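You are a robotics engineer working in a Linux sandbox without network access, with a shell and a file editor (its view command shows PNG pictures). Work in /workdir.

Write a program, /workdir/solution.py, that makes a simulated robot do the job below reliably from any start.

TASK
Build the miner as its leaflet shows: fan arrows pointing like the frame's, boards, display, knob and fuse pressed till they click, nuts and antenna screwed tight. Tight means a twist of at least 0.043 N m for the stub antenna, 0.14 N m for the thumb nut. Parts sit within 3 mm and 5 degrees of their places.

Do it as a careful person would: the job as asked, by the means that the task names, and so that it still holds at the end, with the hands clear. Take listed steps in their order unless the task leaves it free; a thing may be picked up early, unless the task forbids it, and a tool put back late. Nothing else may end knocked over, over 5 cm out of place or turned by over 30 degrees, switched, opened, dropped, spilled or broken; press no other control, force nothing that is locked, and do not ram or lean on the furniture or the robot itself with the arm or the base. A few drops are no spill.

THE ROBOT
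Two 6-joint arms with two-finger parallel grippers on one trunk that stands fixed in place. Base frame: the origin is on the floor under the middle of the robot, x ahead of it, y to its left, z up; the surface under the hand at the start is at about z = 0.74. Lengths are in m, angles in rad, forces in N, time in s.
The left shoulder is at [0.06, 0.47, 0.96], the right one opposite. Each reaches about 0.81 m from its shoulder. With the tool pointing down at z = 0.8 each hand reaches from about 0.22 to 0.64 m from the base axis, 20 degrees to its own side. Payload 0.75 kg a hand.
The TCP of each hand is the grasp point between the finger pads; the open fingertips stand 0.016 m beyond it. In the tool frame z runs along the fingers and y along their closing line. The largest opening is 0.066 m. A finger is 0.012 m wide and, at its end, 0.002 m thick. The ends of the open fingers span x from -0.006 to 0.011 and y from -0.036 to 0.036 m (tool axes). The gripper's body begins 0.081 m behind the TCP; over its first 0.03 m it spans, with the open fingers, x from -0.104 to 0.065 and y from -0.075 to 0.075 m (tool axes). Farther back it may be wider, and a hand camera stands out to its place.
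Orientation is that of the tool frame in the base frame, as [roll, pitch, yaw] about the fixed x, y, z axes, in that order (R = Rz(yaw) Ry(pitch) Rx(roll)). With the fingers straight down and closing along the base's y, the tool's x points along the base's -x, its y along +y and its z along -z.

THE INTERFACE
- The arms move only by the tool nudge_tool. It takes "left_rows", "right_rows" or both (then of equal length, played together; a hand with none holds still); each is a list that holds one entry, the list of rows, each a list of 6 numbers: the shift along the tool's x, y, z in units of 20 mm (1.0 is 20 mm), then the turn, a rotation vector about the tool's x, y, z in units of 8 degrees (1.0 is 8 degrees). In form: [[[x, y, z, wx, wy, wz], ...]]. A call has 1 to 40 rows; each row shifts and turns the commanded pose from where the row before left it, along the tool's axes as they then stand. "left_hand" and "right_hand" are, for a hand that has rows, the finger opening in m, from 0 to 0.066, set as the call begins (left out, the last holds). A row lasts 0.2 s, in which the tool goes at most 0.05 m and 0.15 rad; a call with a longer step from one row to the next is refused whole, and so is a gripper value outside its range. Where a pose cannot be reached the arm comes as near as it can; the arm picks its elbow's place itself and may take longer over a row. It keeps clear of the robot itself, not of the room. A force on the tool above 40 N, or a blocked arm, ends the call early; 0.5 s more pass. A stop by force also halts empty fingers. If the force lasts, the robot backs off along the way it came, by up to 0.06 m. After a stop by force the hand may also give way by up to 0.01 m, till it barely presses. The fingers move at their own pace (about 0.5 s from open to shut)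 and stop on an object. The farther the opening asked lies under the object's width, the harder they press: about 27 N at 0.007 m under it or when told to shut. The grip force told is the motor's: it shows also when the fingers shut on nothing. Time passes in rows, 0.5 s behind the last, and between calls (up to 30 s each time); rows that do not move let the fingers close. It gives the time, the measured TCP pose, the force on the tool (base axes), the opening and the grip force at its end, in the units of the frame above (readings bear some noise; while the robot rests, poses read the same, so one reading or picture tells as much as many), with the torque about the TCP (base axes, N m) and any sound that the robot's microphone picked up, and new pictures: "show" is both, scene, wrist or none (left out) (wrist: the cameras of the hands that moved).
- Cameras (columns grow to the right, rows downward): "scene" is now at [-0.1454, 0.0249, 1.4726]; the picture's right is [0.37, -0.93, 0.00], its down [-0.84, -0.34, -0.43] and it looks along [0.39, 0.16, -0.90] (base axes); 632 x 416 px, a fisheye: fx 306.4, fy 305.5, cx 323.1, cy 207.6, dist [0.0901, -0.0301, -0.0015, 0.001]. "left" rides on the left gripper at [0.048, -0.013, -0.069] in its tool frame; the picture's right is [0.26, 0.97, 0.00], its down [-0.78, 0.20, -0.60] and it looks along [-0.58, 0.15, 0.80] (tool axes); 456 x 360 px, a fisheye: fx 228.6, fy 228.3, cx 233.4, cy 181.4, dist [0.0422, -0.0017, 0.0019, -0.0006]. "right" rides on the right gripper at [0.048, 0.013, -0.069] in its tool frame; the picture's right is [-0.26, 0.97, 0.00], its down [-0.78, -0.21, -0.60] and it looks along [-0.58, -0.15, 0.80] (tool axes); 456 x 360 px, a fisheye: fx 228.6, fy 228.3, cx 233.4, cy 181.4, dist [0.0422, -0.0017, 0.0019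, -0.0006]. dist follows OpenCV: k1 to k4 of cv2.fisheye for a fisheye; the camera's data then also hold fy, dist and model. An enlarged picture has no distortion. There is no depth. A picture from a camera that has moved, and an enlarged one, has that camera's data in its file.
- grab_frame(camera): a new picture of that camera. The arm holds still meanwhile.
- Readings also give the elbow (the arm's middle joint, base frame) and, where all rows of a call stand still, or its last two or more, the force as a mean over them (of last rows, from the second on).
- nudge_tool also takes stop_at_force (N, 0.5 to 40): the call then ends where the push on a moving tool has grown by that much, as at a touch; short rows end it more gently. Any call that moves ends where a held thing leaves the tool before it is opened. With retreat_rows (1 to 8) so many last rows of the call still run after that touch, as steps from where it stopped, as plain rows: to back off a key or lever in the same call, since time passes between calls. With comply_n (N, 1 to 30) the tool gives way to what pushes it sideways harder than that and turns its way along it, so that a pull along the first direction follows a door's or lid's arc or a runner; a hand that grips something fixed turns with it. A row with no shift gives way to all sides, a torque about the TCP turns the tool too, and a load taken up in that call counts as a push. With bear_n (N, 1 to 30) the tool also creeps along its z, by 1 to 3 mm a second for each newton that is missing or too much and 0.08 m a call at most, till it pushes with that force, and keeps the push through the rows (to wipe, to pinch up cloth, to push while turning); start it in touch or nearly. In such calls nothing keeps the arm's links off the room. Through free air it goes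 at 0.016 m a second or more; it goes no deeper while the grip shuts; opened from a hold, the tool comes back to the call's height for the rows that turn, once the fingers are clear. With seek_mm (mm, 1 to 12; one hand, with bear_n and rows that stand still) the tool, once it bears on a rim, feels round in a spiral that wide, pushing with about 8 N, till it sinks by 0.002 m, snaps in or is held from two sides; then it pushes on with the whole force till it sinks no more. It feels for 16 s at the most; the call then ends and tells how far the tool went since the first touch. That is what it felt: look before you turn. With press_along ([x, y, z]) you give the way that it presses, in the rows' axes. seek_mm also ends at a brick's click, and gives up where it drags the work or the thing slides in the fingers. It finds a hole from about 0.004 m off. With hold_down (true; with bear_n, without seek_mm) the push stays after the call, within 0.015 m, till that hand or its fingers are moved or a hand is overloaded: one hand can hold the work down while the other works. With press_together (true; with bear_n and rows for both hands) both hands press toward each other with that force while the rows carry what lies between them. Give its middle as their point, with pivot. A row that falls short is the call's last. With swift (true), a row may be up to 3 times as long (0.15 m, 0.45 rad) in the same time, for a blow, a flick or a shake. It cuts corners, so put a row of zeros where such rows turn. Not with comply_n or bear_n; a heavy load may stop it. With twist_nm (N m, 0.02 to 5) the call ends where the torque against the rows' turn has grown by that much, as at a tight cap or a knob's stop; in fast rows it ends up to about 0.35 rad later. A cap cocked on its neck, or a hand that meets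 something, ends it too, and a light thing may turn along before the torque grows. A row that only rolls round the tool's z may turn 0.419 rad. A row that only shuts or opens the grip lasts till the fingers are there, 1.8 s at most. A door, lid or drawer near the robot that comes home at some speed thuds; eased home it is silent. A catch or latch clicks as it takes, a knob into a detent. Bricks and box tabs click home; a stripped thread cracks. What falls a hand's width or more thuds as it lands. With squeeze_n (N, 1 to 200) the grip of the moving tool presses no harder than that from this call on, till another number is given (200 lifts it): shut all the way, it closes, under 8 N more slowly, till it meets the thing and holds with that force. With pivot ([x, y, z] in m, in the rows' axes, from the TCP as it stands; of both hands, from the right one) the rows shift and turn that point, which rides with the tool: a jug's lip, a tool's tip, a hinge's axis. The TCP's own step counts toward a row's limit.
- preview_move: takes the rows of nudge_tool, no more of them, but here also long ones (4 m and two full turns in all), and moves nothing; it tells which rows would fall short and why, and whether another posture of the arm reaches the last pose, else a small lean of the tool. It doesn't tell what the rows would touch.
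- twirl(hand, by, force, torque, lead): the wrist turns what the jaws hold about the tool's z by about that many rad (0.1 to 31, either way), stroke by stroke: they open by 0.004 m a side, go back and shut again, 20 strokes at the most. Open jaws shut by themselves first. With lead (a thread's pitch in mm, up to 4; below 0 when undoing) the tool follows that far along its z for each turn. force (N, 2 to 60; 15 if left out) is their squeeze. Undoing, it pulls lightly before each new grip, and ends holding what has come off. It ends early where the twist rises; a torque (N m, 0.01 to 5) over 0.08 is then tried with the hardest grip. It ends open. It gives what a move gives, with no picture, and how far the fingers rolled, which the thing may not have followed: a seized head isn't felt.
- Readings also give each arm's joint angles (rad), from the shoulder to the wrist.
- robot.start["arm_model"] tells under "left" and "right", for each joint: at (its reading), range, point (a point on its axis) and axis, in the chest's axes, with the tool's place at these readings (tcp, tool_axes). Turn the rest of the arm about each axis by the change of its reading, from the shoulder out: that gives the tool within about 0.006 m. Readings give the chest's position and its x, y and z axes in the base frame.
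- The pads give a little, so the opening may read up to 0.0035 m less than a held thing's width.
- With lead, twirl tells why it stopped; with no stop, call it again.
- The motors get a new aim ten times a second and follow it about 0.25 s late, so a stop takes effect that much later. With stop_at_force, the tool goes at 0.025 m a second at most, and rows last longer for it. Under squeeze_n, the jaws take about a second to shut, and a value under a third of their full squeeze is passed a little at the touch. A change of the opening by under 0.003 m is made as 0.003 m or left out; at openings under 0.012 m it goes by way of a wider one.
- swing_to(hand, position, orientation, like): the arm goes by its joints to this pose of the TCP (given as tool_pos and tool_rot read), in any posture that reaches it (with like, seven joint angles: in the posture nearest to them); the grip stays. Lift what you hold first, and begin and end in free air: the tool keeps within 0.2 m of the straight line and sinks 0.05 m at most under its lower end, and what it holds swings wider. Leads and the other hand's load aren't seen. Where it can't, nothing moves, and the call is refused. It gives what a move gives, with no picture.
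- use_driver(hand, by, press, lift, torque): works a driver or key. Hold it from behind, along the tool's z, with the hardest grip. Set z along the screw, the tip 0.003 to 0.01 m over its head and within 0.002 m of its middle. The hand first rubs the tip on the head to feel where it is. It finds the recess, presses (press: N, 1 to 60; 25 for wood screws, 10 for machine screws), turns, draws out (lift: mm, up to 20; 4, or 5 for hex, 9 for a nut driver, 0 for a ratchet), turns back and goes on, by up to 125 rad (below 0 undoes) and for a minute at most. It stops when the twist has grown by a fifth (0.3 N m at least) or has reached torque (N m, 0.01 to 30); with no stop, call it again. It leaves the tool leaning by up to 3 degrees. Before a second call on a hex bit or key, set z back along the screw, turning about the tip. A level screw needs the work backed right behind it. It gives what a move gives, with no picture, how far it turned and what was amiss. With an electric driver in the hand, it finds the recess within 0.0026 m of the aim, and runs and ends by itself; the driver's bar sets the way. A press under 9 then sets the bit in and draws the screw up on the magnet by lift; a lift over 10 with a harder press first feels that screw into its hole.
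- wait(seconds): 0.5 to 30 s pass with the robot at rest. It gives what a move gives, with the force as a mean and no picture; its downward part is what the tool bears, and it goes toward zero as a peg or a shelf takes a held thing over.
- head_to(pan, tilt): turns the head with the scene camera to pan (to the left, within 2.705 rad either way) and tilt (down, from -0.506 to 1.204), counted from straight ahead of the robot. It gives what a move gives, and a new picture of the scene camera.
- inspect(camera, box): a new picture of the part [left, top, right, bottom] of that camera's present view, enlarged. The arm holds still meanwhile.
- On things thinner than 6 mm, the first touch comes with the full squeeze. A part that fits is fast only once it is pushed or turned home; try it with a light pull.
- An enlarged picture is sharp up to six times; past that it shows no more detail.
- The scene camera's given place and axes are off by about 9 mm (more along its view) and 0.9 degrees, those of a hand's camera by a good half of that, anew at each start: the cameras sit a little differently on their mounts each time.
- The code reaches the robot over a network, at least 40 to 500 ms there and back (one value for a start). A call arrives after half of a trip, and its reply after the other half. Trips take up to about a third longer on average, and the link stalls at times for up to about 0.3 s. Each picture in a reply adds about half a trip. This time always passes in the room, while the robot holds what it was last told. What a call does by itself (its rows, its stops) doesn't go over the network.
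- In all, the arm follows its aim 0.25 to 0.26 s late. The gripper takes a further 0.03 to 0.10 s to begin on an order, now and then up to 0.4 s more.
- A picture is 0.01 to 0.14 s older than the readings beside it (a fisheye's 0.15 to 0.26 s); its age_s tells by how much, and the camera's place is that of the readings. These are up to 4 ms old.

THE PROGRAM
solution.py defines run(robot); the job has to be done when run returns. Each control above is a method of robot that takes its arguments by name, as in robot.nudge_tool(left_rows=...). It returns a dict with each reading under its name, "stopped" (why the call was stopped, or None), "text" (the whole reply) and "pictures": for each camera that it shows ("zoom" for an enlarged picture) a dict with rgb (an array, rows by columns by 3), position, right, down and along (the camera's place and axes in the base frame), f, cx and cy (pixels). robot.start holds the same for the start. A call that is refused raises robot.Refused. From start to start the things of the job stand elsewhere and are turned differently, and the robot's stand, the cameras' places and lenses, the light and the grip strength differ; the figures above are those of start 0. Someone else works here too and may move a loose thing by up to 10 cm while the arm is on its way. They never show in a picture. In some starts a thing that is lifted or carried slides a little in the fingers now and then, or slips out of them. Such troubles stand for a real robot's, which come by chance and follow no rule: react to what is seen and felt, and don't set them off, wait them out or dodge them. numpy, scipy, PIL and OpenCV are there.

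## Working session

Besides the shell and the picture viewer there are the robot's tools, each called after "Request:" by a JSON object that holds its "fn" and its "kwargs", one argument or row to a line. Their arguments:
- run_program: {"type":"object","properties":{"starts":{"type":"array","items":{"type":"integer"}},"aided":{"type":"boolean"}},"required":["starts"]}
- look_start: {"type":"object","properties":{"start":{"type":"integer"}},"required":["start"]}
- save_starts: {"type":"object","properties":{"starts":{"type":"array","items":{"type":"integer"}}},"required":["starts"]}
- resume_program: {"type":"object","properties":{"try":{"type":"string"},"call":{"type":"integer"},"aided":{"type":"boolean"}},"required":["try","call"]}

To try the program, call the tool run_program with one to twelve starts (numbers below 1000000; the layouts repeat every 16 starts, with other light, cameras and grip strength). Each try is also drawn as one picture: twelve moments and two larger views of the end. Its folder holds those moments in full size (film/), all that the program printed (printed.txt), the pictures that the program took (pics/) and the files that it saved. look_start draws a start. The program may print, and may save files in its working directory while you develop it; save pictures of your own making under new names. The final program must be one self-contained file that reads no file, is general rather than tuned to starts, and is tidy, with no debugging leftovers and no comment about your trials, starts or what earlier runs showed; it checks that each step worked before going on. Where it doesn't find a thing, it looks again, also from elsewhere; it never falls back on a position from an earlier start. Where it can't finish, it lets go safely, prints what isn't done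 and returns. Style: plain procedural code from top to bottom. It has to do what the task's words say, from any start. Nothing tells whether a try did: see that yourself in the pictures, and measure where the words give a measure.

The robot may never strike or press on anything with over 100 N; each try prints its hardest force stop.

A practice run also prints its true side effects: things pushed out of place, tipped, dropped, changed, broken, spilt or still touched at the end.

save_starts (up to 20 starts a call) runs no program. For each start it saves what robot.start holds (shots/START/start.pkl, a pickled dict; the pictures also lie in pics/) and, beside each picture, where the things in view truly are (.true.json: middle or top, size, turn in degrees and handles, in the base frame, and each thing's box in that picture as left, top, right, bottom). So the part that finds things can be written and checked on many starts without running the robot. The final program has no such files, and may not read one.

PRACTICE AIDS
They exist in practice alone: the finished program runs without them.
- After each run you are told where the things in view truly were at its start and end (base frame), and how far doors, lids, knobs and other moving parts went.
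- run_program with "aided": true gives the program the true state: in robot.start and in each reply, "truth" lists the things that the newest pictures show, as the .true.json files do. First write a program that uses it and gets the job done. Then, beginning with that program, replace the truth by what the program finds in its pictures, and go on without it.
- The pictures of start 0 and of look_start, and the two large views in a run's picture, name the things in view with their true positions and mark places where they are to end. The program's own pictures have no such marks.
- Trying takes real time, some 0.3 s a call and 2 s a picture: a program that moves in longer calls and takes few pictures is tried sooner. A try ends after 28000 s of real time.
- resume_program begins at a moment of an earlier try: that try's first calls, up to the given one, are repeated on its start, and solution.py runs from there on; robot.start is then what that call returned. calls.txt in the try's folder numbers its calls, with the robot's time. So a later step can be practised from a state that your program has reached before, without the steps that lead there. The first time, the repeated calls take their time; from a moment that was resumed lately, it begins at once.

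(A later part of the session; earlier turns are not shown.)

View /workdir/dev/m.jpg

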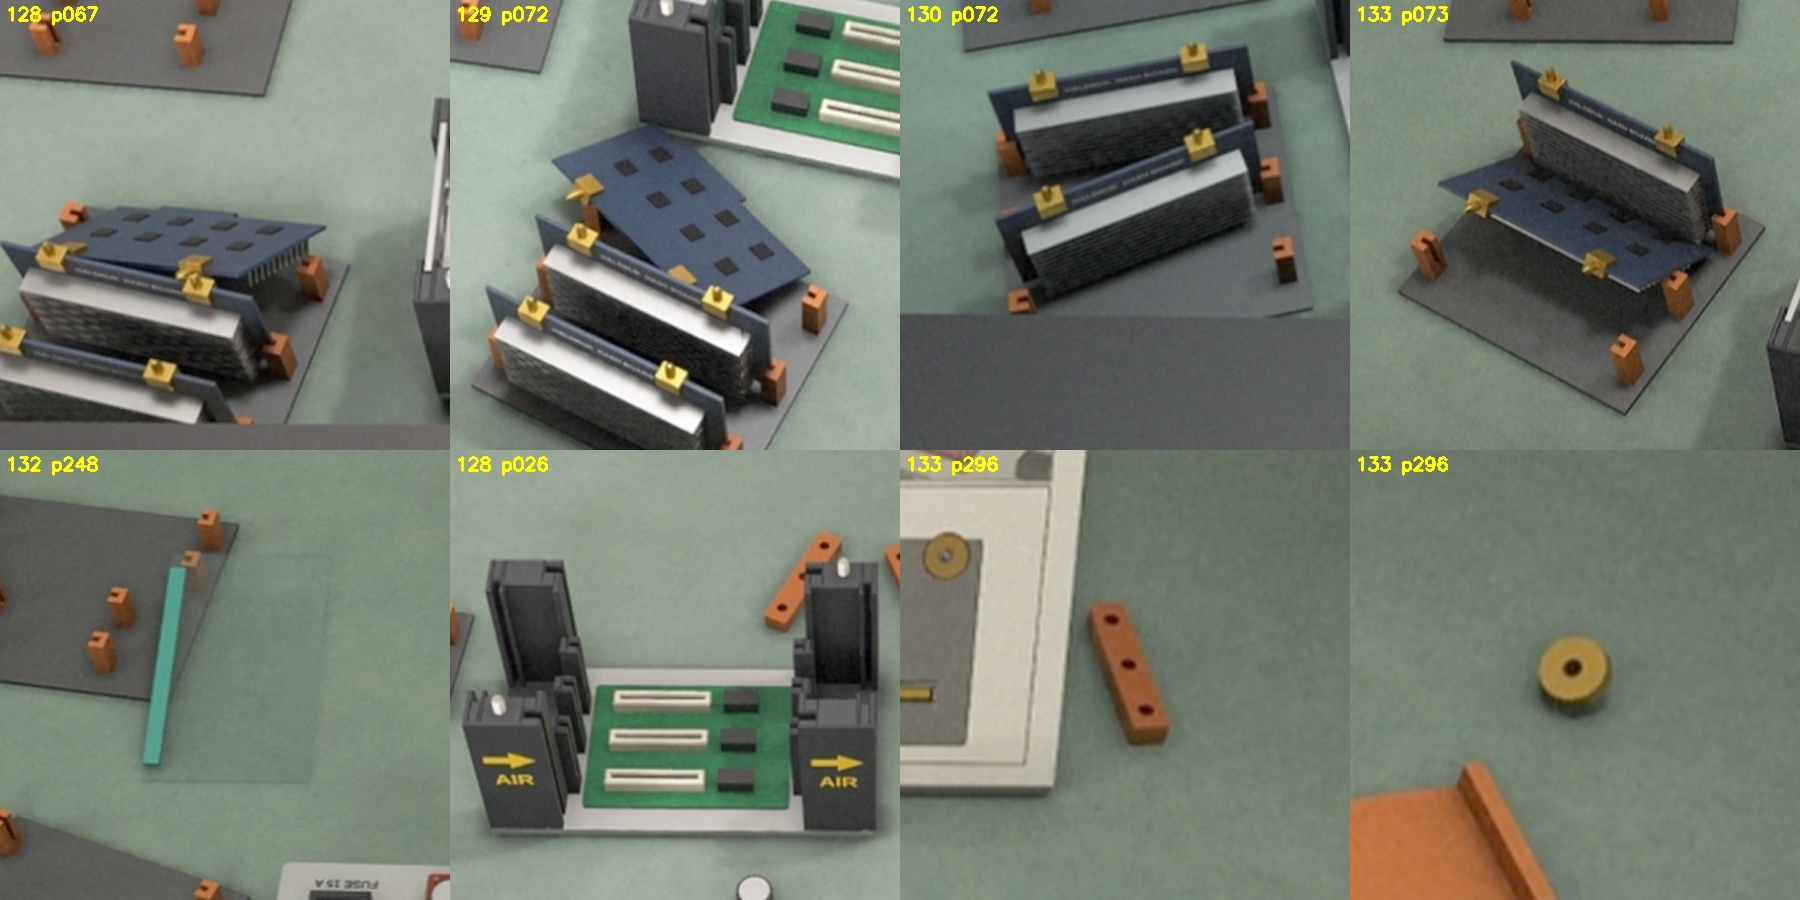

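```bash
cd /workdir && cat src/66_find.py; sed -n 55,143p src/30_models.py
```

```text
# ---------------------------------------------------------------- finding things anywhere in a picture

PALETTE = {"mat": (105, 125, 100), "black": (40, 41, 40), "grey": (85, 88, 80), "white": (190, 190, 172),
           "green": (34, 80, 48), "teal": (35, 85, 71), "blue": (35, 60, 115), "gold": (144, 109, 38),
           "yellow": (226, 192, 24), "orange": (170, 90, 43), "red": (126, 50, 45)}
SHADES = list(PALETTE)
ALIKE = np.eye(len(SHADES))
for pair in (("black", "grey"), ("grey", "white"), ("green", "teal"), ("green", "black"), ("blue", "black"),
             ("gold", "yellow"), ("gold", "orange"), ("gold", "white"), ("red", "white")):
    ALIKE[SHADES.index(pair[0]), SHADES.index(pair[1])] = 0.6 if "grey" in pair or "yellow" in pair else 0.3
ALIKE = np.maximum(ALIKE, ALIKE.T)


def chroma(rgb):
    light = np.log(np.asarray(rgb, np.float32) + 4)
    return light[..., ::2] - light[..., 1:2]


def shades(rgb):
    """The number of the palette's colour that each colour is nearest to."""
    c = chroma(rgb)
    off = np.stack([((c - chroma(colour)) ** 2).sum(-1) for colour in PALETTE.values()], axis=-1)
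    off[..., 0] *= 1.6
    off[..., [1, 3]] = np.inf
    nearest, light = off.argmin(-1), rgb.max(-1)
    neutral = (nearest == 2) | ((nearest == 0) & ((light < 42) | (light > 185)))
    return np.where(neutral, 1 + (light > 58) + (light > 122), nearest).astype(np.uint8)


def brush(shot, mm):
    return np.ones((int(mm / shot.grain) | 1,) * 2, np.uint8)


def sort_colours(shot):
    """Names the colour of each pixel, taking the green mat as the measure for the light, and marks the backdrop."""
    rgb = cv2.GaussianBlur(shot.rgb.astype(np.float32), (0, 0), 0.9)
    uv = np.argwhere(np.ones(shot.size // 6)) * 6
    x, y, _ = on_level(shot, uv, TABLE).T
    table = rgb[tuple(uv[(x > 0.25) & (x < 0.62) & (np.abs(y) < 0.62)].T[::-1])]
    if len(table) > 100:
        greenness = -chroma(table).sum(1)
        rgb *= MAT / np.median(table[greenness >= np.percentile(greenness, 55)], axis=0).clip(10)
    shot.shades = np.vstack([shades(rows) for rows in np.array_split(rgb, 24)])
    shot.grain = grain(shot, on_level(shot, shot.size / 2, TABLE)[0])
    pale = np.isin(shot.shades, [SHADES.index("white"), SHADES.index("red")]).astype(np.uint8)
    cv2.drawContours(pale, cv2.findContours(pale, cv2.RETR_EXTERNAL, cv2.CHAIN_APPROX_SIMPLE)[0], -1, 1, -1)
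    shot.backdrop = cv2.dilate(cv2.erode(pale, brush(shot, 120), borderValue=0), brush(shot, 128)) > 0
    return shot


def cover(shot, scene, wanted=None):
    """A mask of what a scene covers, or of its solids that may show in one of the `wanted` shades."""
    mask = np.zeros(shot.size[::-1], np.uint8)
    for m, T in scene:
        for s in m.solids:
            points = np.vstack([np.linspace(s.starts, s.ends, 12).reshape(-1, 3)] if m is STAND else [s.corners])
            points = apply(T, points)[apply(inv(shot.T) @ T, points)[:, 2] > 0.02]
            if len(points) and (wanted is None or (not s.clear and ALIKE[shades(s.colour), wanted].max() > 0.5)):
                cv2.fillConvexPoly(mask, cv2.convexHull(np.round(np.clip(pixels(shot, points), -2e4, 2e4)).astype(np.int32)), 1)
    return cv2.dilate(mask, brush(shot, 6)) > 0


def pixel_grid(shot, m, T, count, margin=0.0):
    corners = pixels(shot, apply(T, m.outline + margin * MM * np.sign(m.outline - m.middle) * (1, 1, 0)))
    low, high = np.clip(corners.min(0), 0, shot.size - 1), np.clip(corners.max(0), 0, shot.size - 1)
    step = max(1, int(np.sqrt(np.prod(high - low) / count)))
    return np.mgrid[int(low[0]):int(high[0]) + 1:step, int(low[1]):int(high[1]) + 1:step].reshape(2, -1).T


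def likeness(shot, m, T, known):
    """How well the colours fit a thing, how much of it is in sight, and how much of its surroundings is mat."""
    uv = pixel_grid(shot, m, T, 5000, 10)
    _, colour, owner = cast([(m, T), *known], shot, uv.astype(float))
    seen, own = shot.shades[uv[:, 1], uv[:, 0]], owner == 0
    expected = shades(colour[own])
    agree = [ALIKE[s, seen[own][expected == s]].mean() for s in np.unique(expected)]
    weights = np.sqrt([np.sum(expected == s) for s in np.unique(expected)])
    whole = np.sum(cast([(m, T)], shot, uv.astype(float))[2] == 0)
    return (weights @ agree / (weights.sum() + 1e-9), own.sum() / (whole + 1e-9),
            (np.sum(seen[owner < 0] == 0) + 10) / (np.sum(owner < 0) + 10))


def fits_better(shot, m, first, second, known):
    """Whether the second of two poses fits better in those pixels where they would look different."""
    uv = pixel_grid(shot, m, first, 12000)
    (_, a, own_a), (_, b, own_b) = (cast([(m, T), *known], shot, uv.astype(float)) for T in (first, second))
    change = tones(b) - tones(a)
    differ = (norm(change) > 0.15) & (own_a <= 0) & (own_b <= 0)
    if differ.sum() < 4:
        return False
    seen, change = shot.tones[uv[differ, 1], uv[differ, 0]], change[differ]
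    return np.sum((seen - seen.mean(0)) * (change - change.mean(0))) > 0


def seeds(shot, look, known):
    """Pixels about which there is much of a thing's colour that no known thing accounts for."""
    wanted = [SHADES.index(name) for name in look.shades]
    mask = np.isin(shot.shades, wanted) & ~cover(shot, known, wanted) & ~shot.backdrop
    k = max(1, int(look.patch / shot.grain / 8))
    small = cv2.resize(np.dstack([mask, shot.shades == 0]).astype(np.float32), None, fx=1 / k, fy=1 / k, interpolation=cv2.INTER_AREA)
    width = look.patch / shot.grain / k
    density = cv2.GaussianBlur(small[..., 0], (0, 0), 0.4 * width)
    mat = cv2.GaussianBlur(small[..., 1], (0, 0), width + 6 / shot.grain / k)
    peaks = np.argwhere((density >= cv2.dilate(density, np.ones((int(width) | 1,) * 2))) & (density > look.least) & (mat > 0.03))
    peaks = peaks[np.argsort(-(np.minimum(density, 3 * look.least) * mat)[tuple(peaks.T)])]
    uv = (peaks[:, ::-1] + 0.5) * k - 0.5
    x, y, _ = on_level(shot, uv, TABLE + look.anchor[2] * MM).T
    return uv[(x > 0.15) & (x < 0.82) & (np.abs(y) < 0.66)][:6 + 2 * look.count]


def looseness(look):
    return spread((8, 8, 1 + look.tipping / 2), (0.5 + look.tipping, 0.5 + look.tipping, 8))


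def slid(shot, look, T, reach, known):
    """The best pose, with its score, that a thing gets by sliding up to `reach` millimetres at its height."""
    small = coarse(shot, T[:3, 3], look.size / 45)
    for score, found in slide(look.model, T, small, int(reach / grain(small, T[:3, 3])) + 2, known):
        ray = found[:3, 3] - shot.T[:3, 3]
        return score, shifted(found, ray * (T[2, 3] - found[2, 3]) / ray[2])
    return 0.0, T


def judged(shot, look, prior, known):
    """The pose near `prior` that fits the picture's edges, with a mark for edges, colours and surroundings."""
    found = Record(T=prior)
    for pixel in (look.size / 45, look.size / 45, look.size / 90, 0.3, 0.3):
        found = snap(look.model, found.T, coarse(shot, prior[:3, 3], pixel), prior, looseness(look), 4, known, count=400)
    ray, sunk = found.T[:3, 3] - shot.T[:3, 3], TABLE - apply(found.T, look.model.corners)[:, 2].min()
    found.T = shifted(found.T, ray * max(sunk, 0) / ray[2])
    found.colours, found.in_sight, found.on_mat = likeness(shot, look.model, found.T, known)
    found.mark = np.sqrt(found.score * found.colours) * min(found.in_sight / 0.3, 0.75 + found.in_sight / 4, found.on_mat / 0.25)
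    return found


def best_pose(shot, look, uv, known):
    """The pose of a thing that best explains the picture about a pixel."""
    place, tries = on_level(shot, uv, TABLE + look.anchor[2] * MM)[0], []
    for rest in look.rests:
        for yaw in np.arange(0, look.sweep, 15) * DEG:
            T = pose((*place[:2], TABLE), rz(yaw)) @ at(*-np.array(look.anchor) * (1, 1, 0)) @ rest
            tries.append((*slid(shot, look, T, look.reach, known), rest))
    small = coarse(shot, place, look.size / 45)
    tries = [(snap(look.model, T, small, T, looseness(look), 6, known, count=300).score, T, rest)
             for _, T, rest in sorted(tries, key=lambda t: -t[0])[:8]]
    found, rest = max(((judged(shot, look, T, known), rest) for _, T, rest in sorted(tries, key=lambda t: -t[0])[:3]),
                      key=lambda t: t[0].mark)
    if look.sweep == 360 and found.mark > 0.35:
        half_turn = inv(rest) @ at(R=rz(np.pi)) @ rest
        turned = judged(shot, look, slid(shot, look, found.T @ half_turn, 10, known)[1], known)
        close = abs(turned.mark - found.mark) < 0.1
        if fits_better(shot, look.model, found.T, turned.T, known) if close else turned.mark > found.mark:
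            return turned
    return found


def search(shot, look, known, count):
    """Up to `count` poses of a sort of thing in a picture whose colours have been sorted."""
    poses = []
    for found in sorted((best_pose(shot, look, uv, known) for uv in seeds(shot, look, known)), key=lambda f: -f.mark):
        if found.mark > 0.3: log('   seen', look.name, mmdeg(gap(pose(), found.T))[:3], round(heading(found.T) / DEG), round(tilt(found.T) / DEG), np.round([found.mark, found.score, found.colours, found.in_sight, found.on_mat], 2))  #D
        inside = distances(apply(found.T, look.model.middle), known + [(look.model, T) for T in poses]) < -1 * MM
        if found.mark > look.enough and len(poses) < count and not inside:
            poses.append(found.T)
    return poses


RACKED = {"board rack": (BOARD_RACK, [("hash board", at(0, y + 0.7, 5, rx(2.8 * DEG))) for y in (-36, 0, 36)]),
          "panel rack": (PANEL_RACK, [("fan guard", at(0, y, 5)) for y in (-42, -14)] + [("side panel", at(0, y, 5)) for y in (14, 42)])}


def filled(name):
    rack, parts = RACKED[name]
    return model(rack.solids + [s for part, T in parts for s in placed(KINDS[part].model, T)])


def looks_of(name, m, names, patch, least, anchor, reach, sweep=360, rests=None, tipping=0, count=1, enough=0.55):
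    """How to find a thing: patches of the shades `names`, `patch` millimetres wide, lie within `reach` of its point `anchor`."""
    rests = rests or (KINDS[name].rests if name in KINDS else (pose(),))
    return Record(name=name, model=m, shades=names.split(), patch=patch, least=least, anchor=anchor, reach=reach, sweep=sweep,
                  rests=rests, tipping=tipping, count=count, enough=enough, size=norm(m.high - m.low) / MM)


LOOKS = {look.name: look for look in (
    looks_of("frame", FRAME, "green", 60, 0.08, (0, 0, 8), 30, enough=0.45),
    looks_of("board rack", filled("board rack"), "gold", 110, 0.008, (0, 0, 66), 40, enough=0.38),
    looks_of("panel rack", filled("panel rack"), "teal", 80, 0.04, (0, 28, 80), 20, enough=0.38),
    looks_of("deck", DECK, "white grey", 90, 0.2, (0, 0, 8), 35, rests=(at(z=6),), tipping=7),
    looks_of("fan", FAN, "white", 45, 0.15, (0, 0, 45), 25, count=2),
    looks_of("control board", CONTROL, "red", 40, 0.15, (0, 0, 5), 14, rests=(at(z=3),), tipping=10),
    looks_of("holder", HOLDER, "orange", 70, 0.3, (0, 0, 4), 25, enough=0.6),
    looks_of("deck cradle", DECK_CRADLE, "orange", 70, 0.15, (0, 0, 3), 40, 180),
    looks_of("control cradle", CONTROL_CRADLE, "orange", 30, 0.2, (0, 0, 5), 14, 180),
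    looks_of("bus bar", BAR, "orange", 30, 0.12, (0, 0, 6), 20, 180, count=2),
    looks_of("display", DISPLAY, "blue", 24, 0.06, (0, 0, 7), 10),
    looks_of("thumb nut", NUT, "gold", 18, 0.15, (0, 0, 9), 9, 1, count=2),
    looks_of("fuse", FUSE, "yellow gold", 14, 0.1, (0, 0, 8), 14, rests=(FUSE_FLAT, at(z=6), at(z=3.5, R=rx(20 * DEG)))),
    looks_of("antenna", ANTENNA, "black grey", 24, 0.15, (0, 0, 28), 22, 1),
    looks_of("knob", KNOB, "black grey white", 14, 0.2, (0, 0, 6), 12, 1, enough=0.62))}
FALLEN_LOOKS = {look.name: look for look in (
    looks_of("fan", FAN, "white", 45, 0.1, (0, 0, 30), 35, rests=(pose(), *KINDS["fan"].falls[:2]), tipping=4, count=2),
    looks_of("fan guard", GRILLE, "white grey", 50, 0.2, (0, 0, 2), 30, rests=KINDS["fan guard"].falls, tipping=6, enough=0.45),
    looks_of("hash board", BOARD, "grey black blue", 60, 0.3, (0, 0, 11), 40, rests=KINDS["hash board"].falls, tipping=9, enough=0.45),
    looks_of("bus bar", BAR, "orange", 30, 0.08, (0, 0, 8), 20, 180, (pose(), KINDS["bus bar"].falls[0]), 2, 2),
    looks_of("display", DISPLAY, "blue", 24, 0.06, (0, 0, 7), 10, rests=(DISPLAY_AT_REST, *KINDS["display"].falls), tipping=2),
    looks_of("antenna", ANTENNA, "black grey", 24, 0.15, (0, 0, 15), 30, rests=(pose(), *KINDS["antenna"].falls)))}


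FRAME = frame_model()


def fan_model():
    solids = [prism(WHITE, [(u, v + 30) for u, v in rounded(30, 30, 3)], -10, 10, "yzx")] + arrow(GREY, 0, 0, 60, 16, 1.6, 8, 4)
    for s in BOTH:
        solids.append(lathe(GREY, 0, 30, [(s * 10 - 0.03, 28), (s * 10 + 0.03, 28)], "yzx", 36))
        solids.append(spot(WHITE if s > 0 else TEAL, 0, 30, s * 10.05, 13.8, "yzx"))
        solids += [spot(GREY, a * 25, 30 + b * 25, s * 10, 1.8, "yzx") for a in BOTH for b in BOTH]
    return model(solids)


FAN = fan_model()
GUARD = model([box(SILVER, -32.5, 32.5, -1.25, 1.25, 0, 69)])
GRILLE = model(GUARD.solids + [spot((MAT, SILVER)[n % 2], 0, 31.3, s * (1.25 + 0.02 * n), radius, "xzy")
                               for s in BOTH for n, radius in enumerate((27.7, 23, 20, 16.3, 13, 9.5))])
PANEL = model([box(GLASS, -60, 60, -1.5, 1.5, 0, 76.9, clear=True), box(TEAL, -52, 52, -1.6, 1.6, 70, 77)])


def board_model():
    solids = [box(NAVY, -51.5, 51.5, -0.85, 0.85, 7, 63.4), box(NAVY, -33, 5, -0.85, 0.85, 0, 7),
              box(SILVER, -44.25, 44.25, -10.9, -0.85, 10, 47.6)]
    for a in BOTH:
        solids += [box(GOLD, a * 25, a * 35, -3.5, 3.5, 56.6, 64.3), lathe(GOLD, a * 30, 0, [(64.3, 1.9), (70.1, 1.9), (72, 0.75)])]
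        solids += [box(DARK, a * x - 4, a * x + 4, 0.85, 1.8, z - 4, z + 4) for x in (11, 33) for z in (17.1, 37.4)]
    return model(solids)


BOARD = board_model()
BAR = model([prism(COPPER, rounded(30, 6, 1.5), 0, 8)] + [spot(DARK, x, 0, 8, 2.4) for x in (-22, 0, 22)])
BOARD_HOLES = ((-28, 16), (6, 16), (-28, -16), (28, -16))


def fuse_socket(colour, x, y, z0, z1):
    return socket(colour, x, y, z0, z1, (11.6, 4.6), (8.1, 1.1), 0.6)


def display_socket(colour, post_colour, x, y, z0, z1, posts):
    return (socket(colour, x, y, z0, z1, (8.2, 3), (6.5, 1.25), 0.85)
            + [lathe(post_colour, x + u, y + v, [(z0, 2), (z1, 2)]) for u, v in posts])


def deck_model():
    solids = [prism(SILVER, rounded(85, 45, 3), 0, 2), box(BLACK, -33.8, 33.8, 26.2, 33.8, 20, 27.9, 0.75),
              lathe(GOLD, -64, 24, [(2, 4.9), (5, 4.9)]), lathe(GOLD, -64, 24, [(5, 2.9), (9.3, 2.9), (10.3, 1.9)])]
    for a in BOTH:
        solids += [spot(DARK, a * 70, a * 38, 2, 2.8), box(BLACK, a * 25, a * 32, 26.2, 33.8, 2, 20)]
    for x, y in BOARD_HOLES:
        solids += [lathe(GOLD, x - 6, y - 16, [(2, 3), (8, 3)]), lathe(GOLD, x - 6, y - 16, [(8, 1.4), (11.3, 1.4), (12.5, 0.4)])]
    return model(solids + fuse_socket(BLACK, 59, -22, 2, 12))


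DECK = deck_model()
NUT = model([lathe(GOLD, 0, 0, [(0, 5), (4, 5)]), lathe(GOLD, 0, 0, [(4, 9.9), (13, 9.9)], n=24), spot(DARK, 0, 0, 13, 2.75)])
CONTROL = model([prism(RED, rounded(32, 20, 2), 0, 1.6), box(STEEL, 14, 26, -4, 8, 1.6, 7),
                 lathe(STEEL, 20, 2, [(7, 2.9), (15.7, 2.9), (17.1, 1.85)])]
                + [spot(GREY, x, y, 1.6, 1.7) for x, y in BOARD_HOLES]
                + display_socket(BLACK, WHITE, -10, 6, 1.6, 8.6, ((-14, -13), (14, -13))))
DISPLAY = model([box(GOLD, -6.1, 6.1, 5.4, 6.6, 0, 6), box(SEA, -18, 18, -10, 10, 6, 7.2),
                 box(BLUE, -17, 17, -9, 9, 7.2, 12), box(DARK, -15, 15, -7.7, 3.1, 11.97, 12.03)])
KNOB = model([lathe(BLACK, 0, 0, [(0, 7.9), (13.3, 7.9)], n=24), lathe(SILVER, 0, 0, [(13.3, 6.5), (13.6, 6.5)], n=24)])
ANTENNA = model([lathe(BRASS, 0, 0, [(0, 6.4), (8, 6.4)], n=16),
                 lathe(BLACK, 0, 0, [(8, 6.3), (26, 6.3), (53.7, 4.3), (56, 2.9)], n=16)])
FUSE = model([box(YELLOW, -9.55, 9.55, -2.5, 2.5, 6.4, 18.7)] + [box(SILVER, a * 2.15, a * 7.5, -0.4, 0.4, 0, 6.4) for a in BOTH])


def rack_model(length, width, height, slots):
    """A plate with two slotted posts for each (place, half length, half thickness) of `slots`."""
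    solids = [box(PLATE, -length, length, -width, width, 0, 4)]
    for y, reach, half in slots:
        for a in BOTH:
            solids.append(box(ORANGE, a * reach, a * (reach + 3.1), y - half - 3, y + half + 3, 4, height))
            solids += [box(ORANGE, a * (reach - 4.2), a * reach, y + b * half, y + b * (half + 3), 4, height) for b in BOTH]
    return model(solids)


PANEL_RACK = rack_model(68, 58, 24, [(-42, 33.4, 1.6), (-14, 33.4, 1.6), (14, 60.9, 1.8), (42, 60.9, 1.8)])
BOARD_RACK = rack_model(59.4, 52, 28, [(y, 52.3, 1.2) for y in (-36, 0, 36)])
HOLDER = model([box(ORANGE, -30, 30, -50, 50, 0, 3)] + fuse_socket(ORANGE, 0, 30, 3, 12)
               + display_socket(ORANGE, ORANGE, 0, -34, 3, 11.3, ((-12, 13), (12, 13))))


def cradle_model(length, width):
    walls = [box(ORANGE, a * (length - 6), a * length, -width, width, 0, 12) for a in BOTH]
    return model(walls + [box(ORANGE, 6 - length, length - 6, -width, width, 0, 2)])


DECK_CRADLE, CONTROL_CRADLE = cradle_model(60, 28), cradle_model(22, 11)
```

```bash
cd /workdir && cat src/40_vision.py src/62_locate.py; sed -n 1,60p src/60_sight.py
```

```text
# ---------------------------------------------------------------- fitting models to pictures

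CHANNELS = np.array([[0.5, 0.6, 0.4], [2.0, -2.0, 0.0], [0.8, 0.8, -1.6]], np.float32)


def tones(rgb):
    """Brightness and two colour differences, on a scale that also resolves dark things."""
    return np.sqrt(np.asarray(rgb, np.float32) / 255 + 0.004) @ CHANNELS.T


def camera_pose(picture):
    u, _, v = np.linalg.svd(np.array([picture["right"], picture["down"], picture["along"]]).T)
    return pose(picture["position"], u @ v)


def make_shot(picture, T):
    """An enlarged picture with the pose T of its camera."""
    return Record(rgb=picture["rgb"], tones=tones(cv2.GaussianBlur(picture["rgb"].astype(np.float32), (0, 0), 0.7)),
                  f=picture["f"], centre=np.array([picture["cx"], picture["cy"]]), T=T,
                  size=np.array(picture["rgb"].shape[1::-1]), smaller={})


def reduced(shot, k):
    if k == 1:
        return shot
    w, h = shot.size // k
    small = cv2.resize(shot.tones[:h * k, :w * k], (int(w), int(h)), interpolation=cv2.INTER_AREA)
    return Record(tones=cv2.GaussianBlur(small, (0, 0), 0.6), f=shot.f / k, centre=(shot.centre + 0.5) / k - 0.5,
                  T=shot.T, size=np.array([w, h]))


def pixels(shot, points):
    c = apply(inv(shot.T), points)
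    return shot.centre + shot.f * c[..., :2] / np.maximum(c[..., 2:], 0.005)


def rays(shot, uv):
    """Directions through pixels, scaled to one unit of depth."""
    uv = np.atleast_2d(uv)
    return np.c_[(uv - shot.centre) / shot.f, np.ones(len(uv))] @ shot.T[:3, :3].T


def on_level(shot, uv, z):
    d = rays(shot, uv)
    return shot.T[:3, 3] + d * ((z - shot.T[2, 3]) / np.minimum(d[:, 2], -1e-3))[:, None]


def cast(scene, shot, uv):
    """Depth, expected colour and owner of what the (model, pose) pairs of a scene show at these pixels."""
    depth, owner = np.full(len(uv), np.inf), np.full(len(uv), -1)
    colour = np.tile(np.array(MAT, float), (len(uv), 1))
    world, panes = rays(shot, uv), []
    u, v = uv.T.copy()
    for k, (m, T) in enumerate(scene):
        corners = pixels(shot, apply(T, m.corners))
        low, high = np.minimum.reduceat(corners, m.first), np.maximum.reduceat(corners, m.first)
        near = np.flatnonzero((uv >= low.min(0)).all(1) & (uv <= high.max(0)).all(1))
        if not len(near):
            continue
        inside = ((u[near] >= low[:, :1]) & (u[near] <= high[:, :1]) & (v[near] >= low[:, 1:]) & (v[near] <= high[:, 1:]))
        eye, local = apply(inv(T), shot.T[:3, 3]), world[near] @ T[:3, :3]
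        for j in np.flatnonzero(inside.any(1)):
            s, i = m.solids[j], near[inside[j]]
            slope = s.normals @ local[inside[j]].T
            t = (s.offsets - s.normals @ eye)[:, None] / np.where(np.abs(slope) < 1e-9, 1e-9, slope)
            entry = np.where(slope < 0, t, -np.inf)
            t_in = entry.max(0)
            hit = (t_in < np.where(slope >= 0, t, np.inf).min(0)) & (t_in > 0) & (t_in < depth[i])
            if s.clear:
                panes.append((i[hit], t_in[hit], s.colour))
            elif hit.any():
                upward = s.normals[entry[:, hit].argmax(0)] @ T[2, :3]
                i = i[hit]
                depth[i], owner[i] = t_in[hit], k
                colour[i] = s.colour * (0.5 + 0.5 * np.maximum(upward, 0) ** 3)[:, None]
    for i, t, tint in panes:
        i = i[t < depth[i]]
        colour[i] = 0.8 * colour[i] + 0.2 * tint
    return depth, colour, owner


def edge_samples(m, T, shot, others=(), count=700, veils=()):
    """Points on the edges that the picture should show, with their normals and expected change of tone."""
    eye = apply(inv(T), shot.T[:3, 3]) - m.starts
    front_a, front_b = (m.face_a * eye).sum(1) > 0, (m.face_b * eye).sum(1) > 0
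    grazing = m.painted.any(1) & (np.abs((m.painted * unit(eye)).sum(1)) < 0.3)
    edges = np.flatnonzero(((front_a != front_b) | (front_a & m.sharp)) & ~grazing)
    a, b = pixels(shot, apply(T, m.starts[edges])), pixels(shot, apply(T, m.ends[edges]))
    length = np.minimum(norm(b - a), 3 * shot.size[0])
    length *= (np.maximum(a, b) > 0).all(1) & (np.minimum(a, b) < shot.size).all(1)
    marks = np.arange(0.5, length.sum(), max(2.0, length.sum() / (3 * count)))
    j = np.searchsorted(np.cumsum(length), marks)
    t = 1 - (np.cumsum(length)[j] - marks) / length[j]
    points = m.starts[edges[j]] + t[:, None] * (m.ends - m.starts)[edges[j]]
    uv, normal = pixels(shot, apply(T, points)), unit((b - a)[j])[:, ::-1] * (1, -1)
    z = apply(inv(shot.T) @ T, points)[:, 2]
    keep = np.flatnonzero((uv > 3).all(1) & (uv < shot.size - 4).all(1) & (z > 0.02))
    uv, normal, z = uv[keep], normal[keep], z[keep]
    depth, colour, owner = cast([(m, T), *others, *veils], shot, np.vstack([uv, uv - 1.2 * normal, uv + 1.2 * normal]))
    before, after = tones(colour).reshape(3, -1, 3)[1:]
    change = after - before
    seen = (depth[:len(uv)] > z - 0.25 * MM - z / shot.f) & (norm(change) > 0.03)
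    owner = owner.reshape(3, -1)
    seen &= (owner <= len(others)).all(0)
    seen = np.flatnonzero(seen)
    seen = seen[np.unique(np.linspace(0, len(seen) - 1, min(count, len(seen))).astype(int))]
    trust, normal = np.minimum(norm(change[seen]) / 0.2, 1.0), normal[seen]
    rarity = (((normal @ normal.T) ** 16) @ trust / (trust.sum() + 1e-9) + 0.02) ** -0.6
    return Record(points=points[keep[seen]], uv=uv[seen], normal=normal, change=unit(change[seen]),
                  trust=trust * rarity * trust.sum() / (trust @ rarity + 1e-9), edge=edges[j[keep[seen]]], t=t[keep[seen]])


def edge_candidates(e, shot, reach):
    """Where the picture has an edge across each sample: (sample, offset in pixels, strength)."""
    steps = np.arange(-reach - 2, reach + 3)
    profile = 0
    for aside in (-1.2, 0, 1.2):
        p = (e.uv + aside * e.normal[:, ::-1] * (1, -1))[:, None] + steps[:, None] * e.normal[:, None]
        profile = profile + cv2.remap(shot.tones, p.astype(np.float32), None, cv2.INTER_LINEAR,
                                      borderMode=cv2.BORDER_REPLICATE) / 3
    slope = (profile[:, 2:] - profile[:, :-2]) / 2
    along = (slope * e.change[:, None]).sum(2)
    size = np.sqrt((slope ** 2 * (1, 0.5, 0.5)).sum(2))
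    left, mid, right = size[:, :-2], size[:, 1:-1], size[:, 2:]
    i, s = np.nonzero((mid > left) & (mid >= right) & (mid > 0.006))
    offset = s - reach + 0.5 * (left - right)[i, s] / (left - 2 * mid + right)[i, s]
    agree = along[i, s + 1] / norm(slope[i, s + 1])
    return i, offset, mid[i, s] ** 2 / (mid[i, s] ** 2 + 0.018 ** 2) * np.clip(0.45 + 0.65 * agree, 0.08, 1)


def edge_slopes(e, T, shot):
    """How far each sample moves along its normal, in pixels, for a step of the pose."""
    world = apply(T, e.points)
    c = apply(inv(shot.T), world)
    g = np.c_[e.normal, -(e.normal * c[:, :2]).sum(1) / c[:, 2]] * (shot.f / c[:, 2:]) @ shot.T[:3, :3].T
    return np.c_[g, np.cross(world - T[:3, 3], g)]


def snap(m, T, shot, prior, cov, reach, others=(), veils=(), count=600):
    """One round of pulling the model's edges onto the picture's within `reach` pixels."""
    e = edge_samples(m, T, shot, others, count, veils)
    total, trust = len(e.uv), e.trust
    if total < 12:
        return Record(T=T, score=0.0, info=np.zeros((6, 6)), count=total)
    J, (i, offset, strength) = edge_slopes(e, T, shot), edge_candidates(e, shot, reach)
    firm, drift, step = np.linalg.inv(cov), gap(prior, T), np.zeros(6)
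    share = trust * min(1.0, 150 / total)
    for width in np.r_[np.geomspace(reach / 2.2, 0.7, 9), 0.7, 0.7]:
        match = strength * np.exp(-0.5 * ((offset - (J @ step)[i]) / width) ** 2)
        weight = match * strength / (np.bincount(i, match * strength, total)[i] + 0.15)
        info = J.T @ (J * (share * np.bincount(i, weight, total))[:, None]) / (2 * width) ** 2
        pull = J.T @ (share * np.bincount(i, weight * offset, total)) / (2 * width) ** 2
        step = np.linalg.solve(info + firm, pull - firm @ drift)
    best = np.zeros(total)
    np.maximum.at(best, i, strength * np.exp(-0.5 * (offset - (J @ step)[i]) ** 2))
    return Record(T=moved(T, step), score=best @ trust / trust.sum(), info=info, count=total)


def slide(m, T, shot, reach, others=(), veils=(), keep=1):
    """The best poses found by shifting the model's outline across the picture by up to `reach` pixels."""
    e = edge_samples(m, T, shot, others, 260, veils)
    if len(e.uv) < 12:
        return []
    low, high = np.round(e.uv).min(0), np.round(e.uv).max(0)
    grid = np.mgrid[low[1] - reach - 1:high[1] + reach + 2, low[0] - reach - 1:high[0] + reach + 2].astype(np.float32)
    patch = cv2.remap(shot.tones, grid[1], grid[0], cv2.INTER_NEAREST, borderMode=cv2.BORDER_REPLICATE)
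    slopes = np.concatenate([cv2.Sobel(patch, cv2.CV_32F, a, 1 - a) / 8 for a in (1, 0)], axis=2)
    windows = np.lib.stride_tricks.sliding_window_view(slopes, (2 * reach + 1,) * 2, (0, 1))
    u, v = (np.round(e.uv) - low + 1).astype(int).T
    wanted = (e.normal[:, :, None] * e.change[:, None]).reshape(-1, 6).astype(np.float32)
    along = np.maximum(np.einsum("ncij,nc->nij", windows[v, u], wanted), 0)
    score = np.tensordot(e.trust, along / (along + 0.03), 1) / e.trust.sum()
    peaks = np.argwhere(score >= cv2.dilate(score, np.ones((5, 5))))
    peaks = peaks[np.argsort(-score[tuple(peaks.T)])[:keep]]
    depth = apply(inv(shot.T) @ T, e.points)[:, 2].mean()
    return [(score[i, j], shifted(T, shot.T[:3, :2] @ (j - reach, i - reach) * depth / shot.f)) for i, j in peaks]


def grain(shot, point):
    """The size of a pixel at a point, in millimetres."""
    return max(apply(inv(shot.T), point)[2], 0.04) / shot.f / MM


def coarse(shot, point, mm):
    """The picture, reduced till a pixel at the point is about `mm` wide."""
    k = int(np.clip(round(mm / grain(shot, point)), 1, 10))
    if k not in shot.smaller:
        shot.smaller[k] = reduced(shot, k)
    return shot.smaller[k]


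def fit(m, prior, cov, shot, slack, others=(), veils=()):
    """The pose of a model that is expected near `prior`, at most about `slack` millimetres off."""
    middle, size = apply(prior, m.middle), norm(m.high - m.low) / MM
    found, pixel = Record(T=prior), min(slack / 5, size / 50)
    if slack > 5 * max(pixel, grain(shot, middle)) or slack > 3:
        small = coarse(shot, middle, min(slack / 12, size / 40))
        pixel = grain(small, middle)
        starts = [T for _, T in slide(m, prior, small, int(slack / pixel) + 2, others, veils, 2)] or [prior]
        found = max((snap(m, T, small, prior, cov, 6, others, veils, 300) for T in starts), key=lambda f: f.score)
    finest = max(grain(shot, middle), 0.16)
    for pixel in np.geomspace(max(pixel, finest), finest, int(np.log2(max(pixel / finest, 1)) + 1.5)):
        found = snap(m, found.T, coarse(shot, middle, pixel), prior, cov, 5, others, veils, 400)
    return snap(m, found.T, coarse(shot, middle, finest), prior, cov, 3, others, veils)


# ---------------------------------------------------------------- measuring from several sides

def sought(m, T, cov, slack):
    return Record(model=m, prior=T, T=T, cov=cov, slack=slack, score=0.0)


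def camera_doubt(arm, shot, point):
    """How far a camera may disagree with the arm about things near a point."""
    if shot.eye is not arm.eye:
        return spread(1.5, 0.4)
    A = lever(point - shot.T[:3, 3])
    return A @ spread(0.3, 0.15) @ A.T


def evidence(item, shot, cov, others, veils):
    """What one shot says about the step from an item's expected pose: (weight matrix, weighted step, the fit)."""
    found = fit(item.model, item.T, cov, shot, item.slack, others, veils)
    ray = found.T[:3, 3] - shot.T[:3, 3]
    coarseness = MM / norm(item.model.high - item.model.low)
    depth = np.r_[0.2 * coarseness * ray, 0, 0, 0]
    soften = np.linalg.inv(np.eye(6) + found.info @ (spread(0.12, 0.6 * coarseness / DEG) + np.outer(depth, depth)))
    belief = np.clip((found.score - 0.2) / 0.3, 0.01, 1) ** 2 * min(found.count * coarseness / 1.5, 1)
    return belief * soften @ found.info, belief * soften @ (found.info + np.linalg.inv(cov)) @ gap(item.T, found.T), found


def locate(job, arm, shots, items, around=()):
    """Corrects the poses of the items, as this arm reckons places, by what the shots show.

    Each camera may be a little off, but by the same for all that it shows; a shot that contradicts the rest fades out."""
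    n, point, terms = len(items), items[0].T[:3, 3], []
    doubts = [camera_doubt(arm, shot, point) for shot in shots]
    firm = block_diag(*[np.linalg.inv(cov) for cov in [item.cov for item in items] + doubts])
    for k, shot in enumerate(shots):
        for j, item in enumerate(items):
            H, A = np.zeros((6, len(firm))), lever(item.T[:3, 3] - point)
            H[:, 6 * j:6 * j + 6], H[:, 6 * (n + k):6 * (n + k) + 6] = np.eye(6), A
            others = [(o.model, o.T) for o in items if o is not item] + list(around)
            cov = item.cov + A @ doubts[k] @ A.T
            info, pull, found = evidence(item, shot, cov, others, hands(job))
            surprise = gap(item.prior, found.T) @ np.linalg.solve(np.eye(6) + info @ cov, info) @ gap(item.prior, found.T)
            terms.append(Record(H=H, info=info, pull=pull, step=gap(item.T, found.T), weight=1 / (1 + surprise / 6),
                                found=found, item=item))
    back = np.concatenate([gap(item.T, item.prior) for item in items] + [np.zeros(6 * len(shots))])
    for softness in (100, 30, 15, 12, 12, 12):
        x = np.linalg.solve(firm + sum(t.weight * t.H.T @ t.info @ t.H for t in terms),
                            firm @ back + sum(t.weight * t.H.T @ t.pull for t in terms))
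        for t in terms:
            t.weight = 1 / (1 + (t.H @ x - t.step) @ t.info @ (t.H @ x - t.step) / softness)
    for j, item in enumerate(items):
        item.step = x[6 * j:6 * j + 6]
        item.T = moved(item.T, item.step)
        item.score = max([t.found.score for t in terms if t.item is item and t.found.count >= 40 and t.weight > 0.3] + [0.0])
    log_locate(job, shots, items, terms, around)  #D


# ---------------------------------------------------------------- taking pictures

def make_eye(name, picture, arm=None, reply=None):
    """A camera. `mount` is where it is said to sit, on its hand or in the room, and `error` what that is off by."""
    mount = camera_pose(picture) if arm is None else inv(read_pose(reply, name)) @ camera_pose(picture)
    lens = {key: picture[key] for key in ("f", "fy", "cx", "cy", "dist")}
    return Record(name=name, arm=arm, mount=mount, error=np.zeros(6), size=np.array(picture["rgb"].shape[1::-1]), **lens)


def eye_pose(eye, q=None, mount=None):
    T = moved(eye.mount if mount is None else mount, eye.error)
    return T if eye.arm is None else true_tool(eye.arm, eye.arm.q if q is None else q) @ T


def wide_pixels(eye, T, points):
    c = apply(inv(T), points)
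    off = norm(c[..., :2]) + 1e-9
    angle = np.arctan2(off, c[..., 2])
    bent = angle * (1 + sum(k * angle ** (2 * n + 2) for n, k in enumerate(eye.dist)))
    return (eye.cx, eye.cy) + c[..., :2] * (bent / off)[..., None] * (eye.f, eye.fy)


def shoot(job, eye, points, margin=10):
    """An enlarged picture of these points with `margin` millimetres round them, or None if they are out of view."""
    T = eye_pose(eye)
    uv = wide_pixels(eye, T, np.atleast_2d(points))
    half = np.ptp(uv, axis=0).max() / 2 + margin * MM * eye.f / norm(points - T[:3, 3]).mean()
    half = np.clip(half, eye.size[0] / 12, 0.4 * eye.size[1])
    centre = (uv.min(0) + uv.max(0)) / 2
    if (centre < 0).any() or (centre > eye.size).any():
        return None
    centre = np.clip(centre, half, eye.size - half)
    area = np.round(np.r_[centre - half, centre + half]).astype(int).tolist()
    picture = call(job, "inspect", camera=eye.name, box=area)["pictures"]["zoom"]
    q = None if eye.arm is None else eye.arm.q.copy()
    mount = eye.mount if eye.arm is None else inv(tool_at(eye.arm.side, q)) @ camera_pose(picture)
    shot = make_shot(picture, eye_pose(eye, q, mount))
    shot.eye, shot.q, shot.mount = eye, q, mount
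    return shot


def panorama(job):
    """The head's view of the whole table, put together from enlarged pictures."""
    cell = np.array([(x, y, 0) for x in (-0.15, 0.15) for y in (-0.17, 0.17)])
    tiles = [shoot(job, job.head, cell + (x, y, TABLE), 20) for y in (0.5, 0.17, -0.17, -0.5) for x in (0.68, 0.37)]
    f = np.median([tile.f for tile in tiles])
    low = np.min([-tile.centre * f / tile.f for tile in tiles], axis=0)
    size = (np.max([(tile.size - 1 - tile.centre) * f / tile.f for tile in tiles], axis=0) - low).astype(int)
    rgb = np.zeros((size[1], size[0], 3), np.uint8)
    for tile in tiles:
        warp = np.c_[np.eye(2) * f / tile.f, -tile.centre * f / tile.f - low]
        cv2.warpAffine(tile.rgb, warp, size.tolist(), rgb, cv2.INTER_LINEAR, cv2.BORDER_TRANSPARENT)
    return make_shot(dict(rgb=rgb, f=f, cx=-low[0], cy=-low[1]), tiles[0].T)


def hands(job):
    """Both hands as (model, pose) pairs."""
    return [(hand_model(arm.side, round(arm.opening)), tool(arm)) for arm in job.arms]
```

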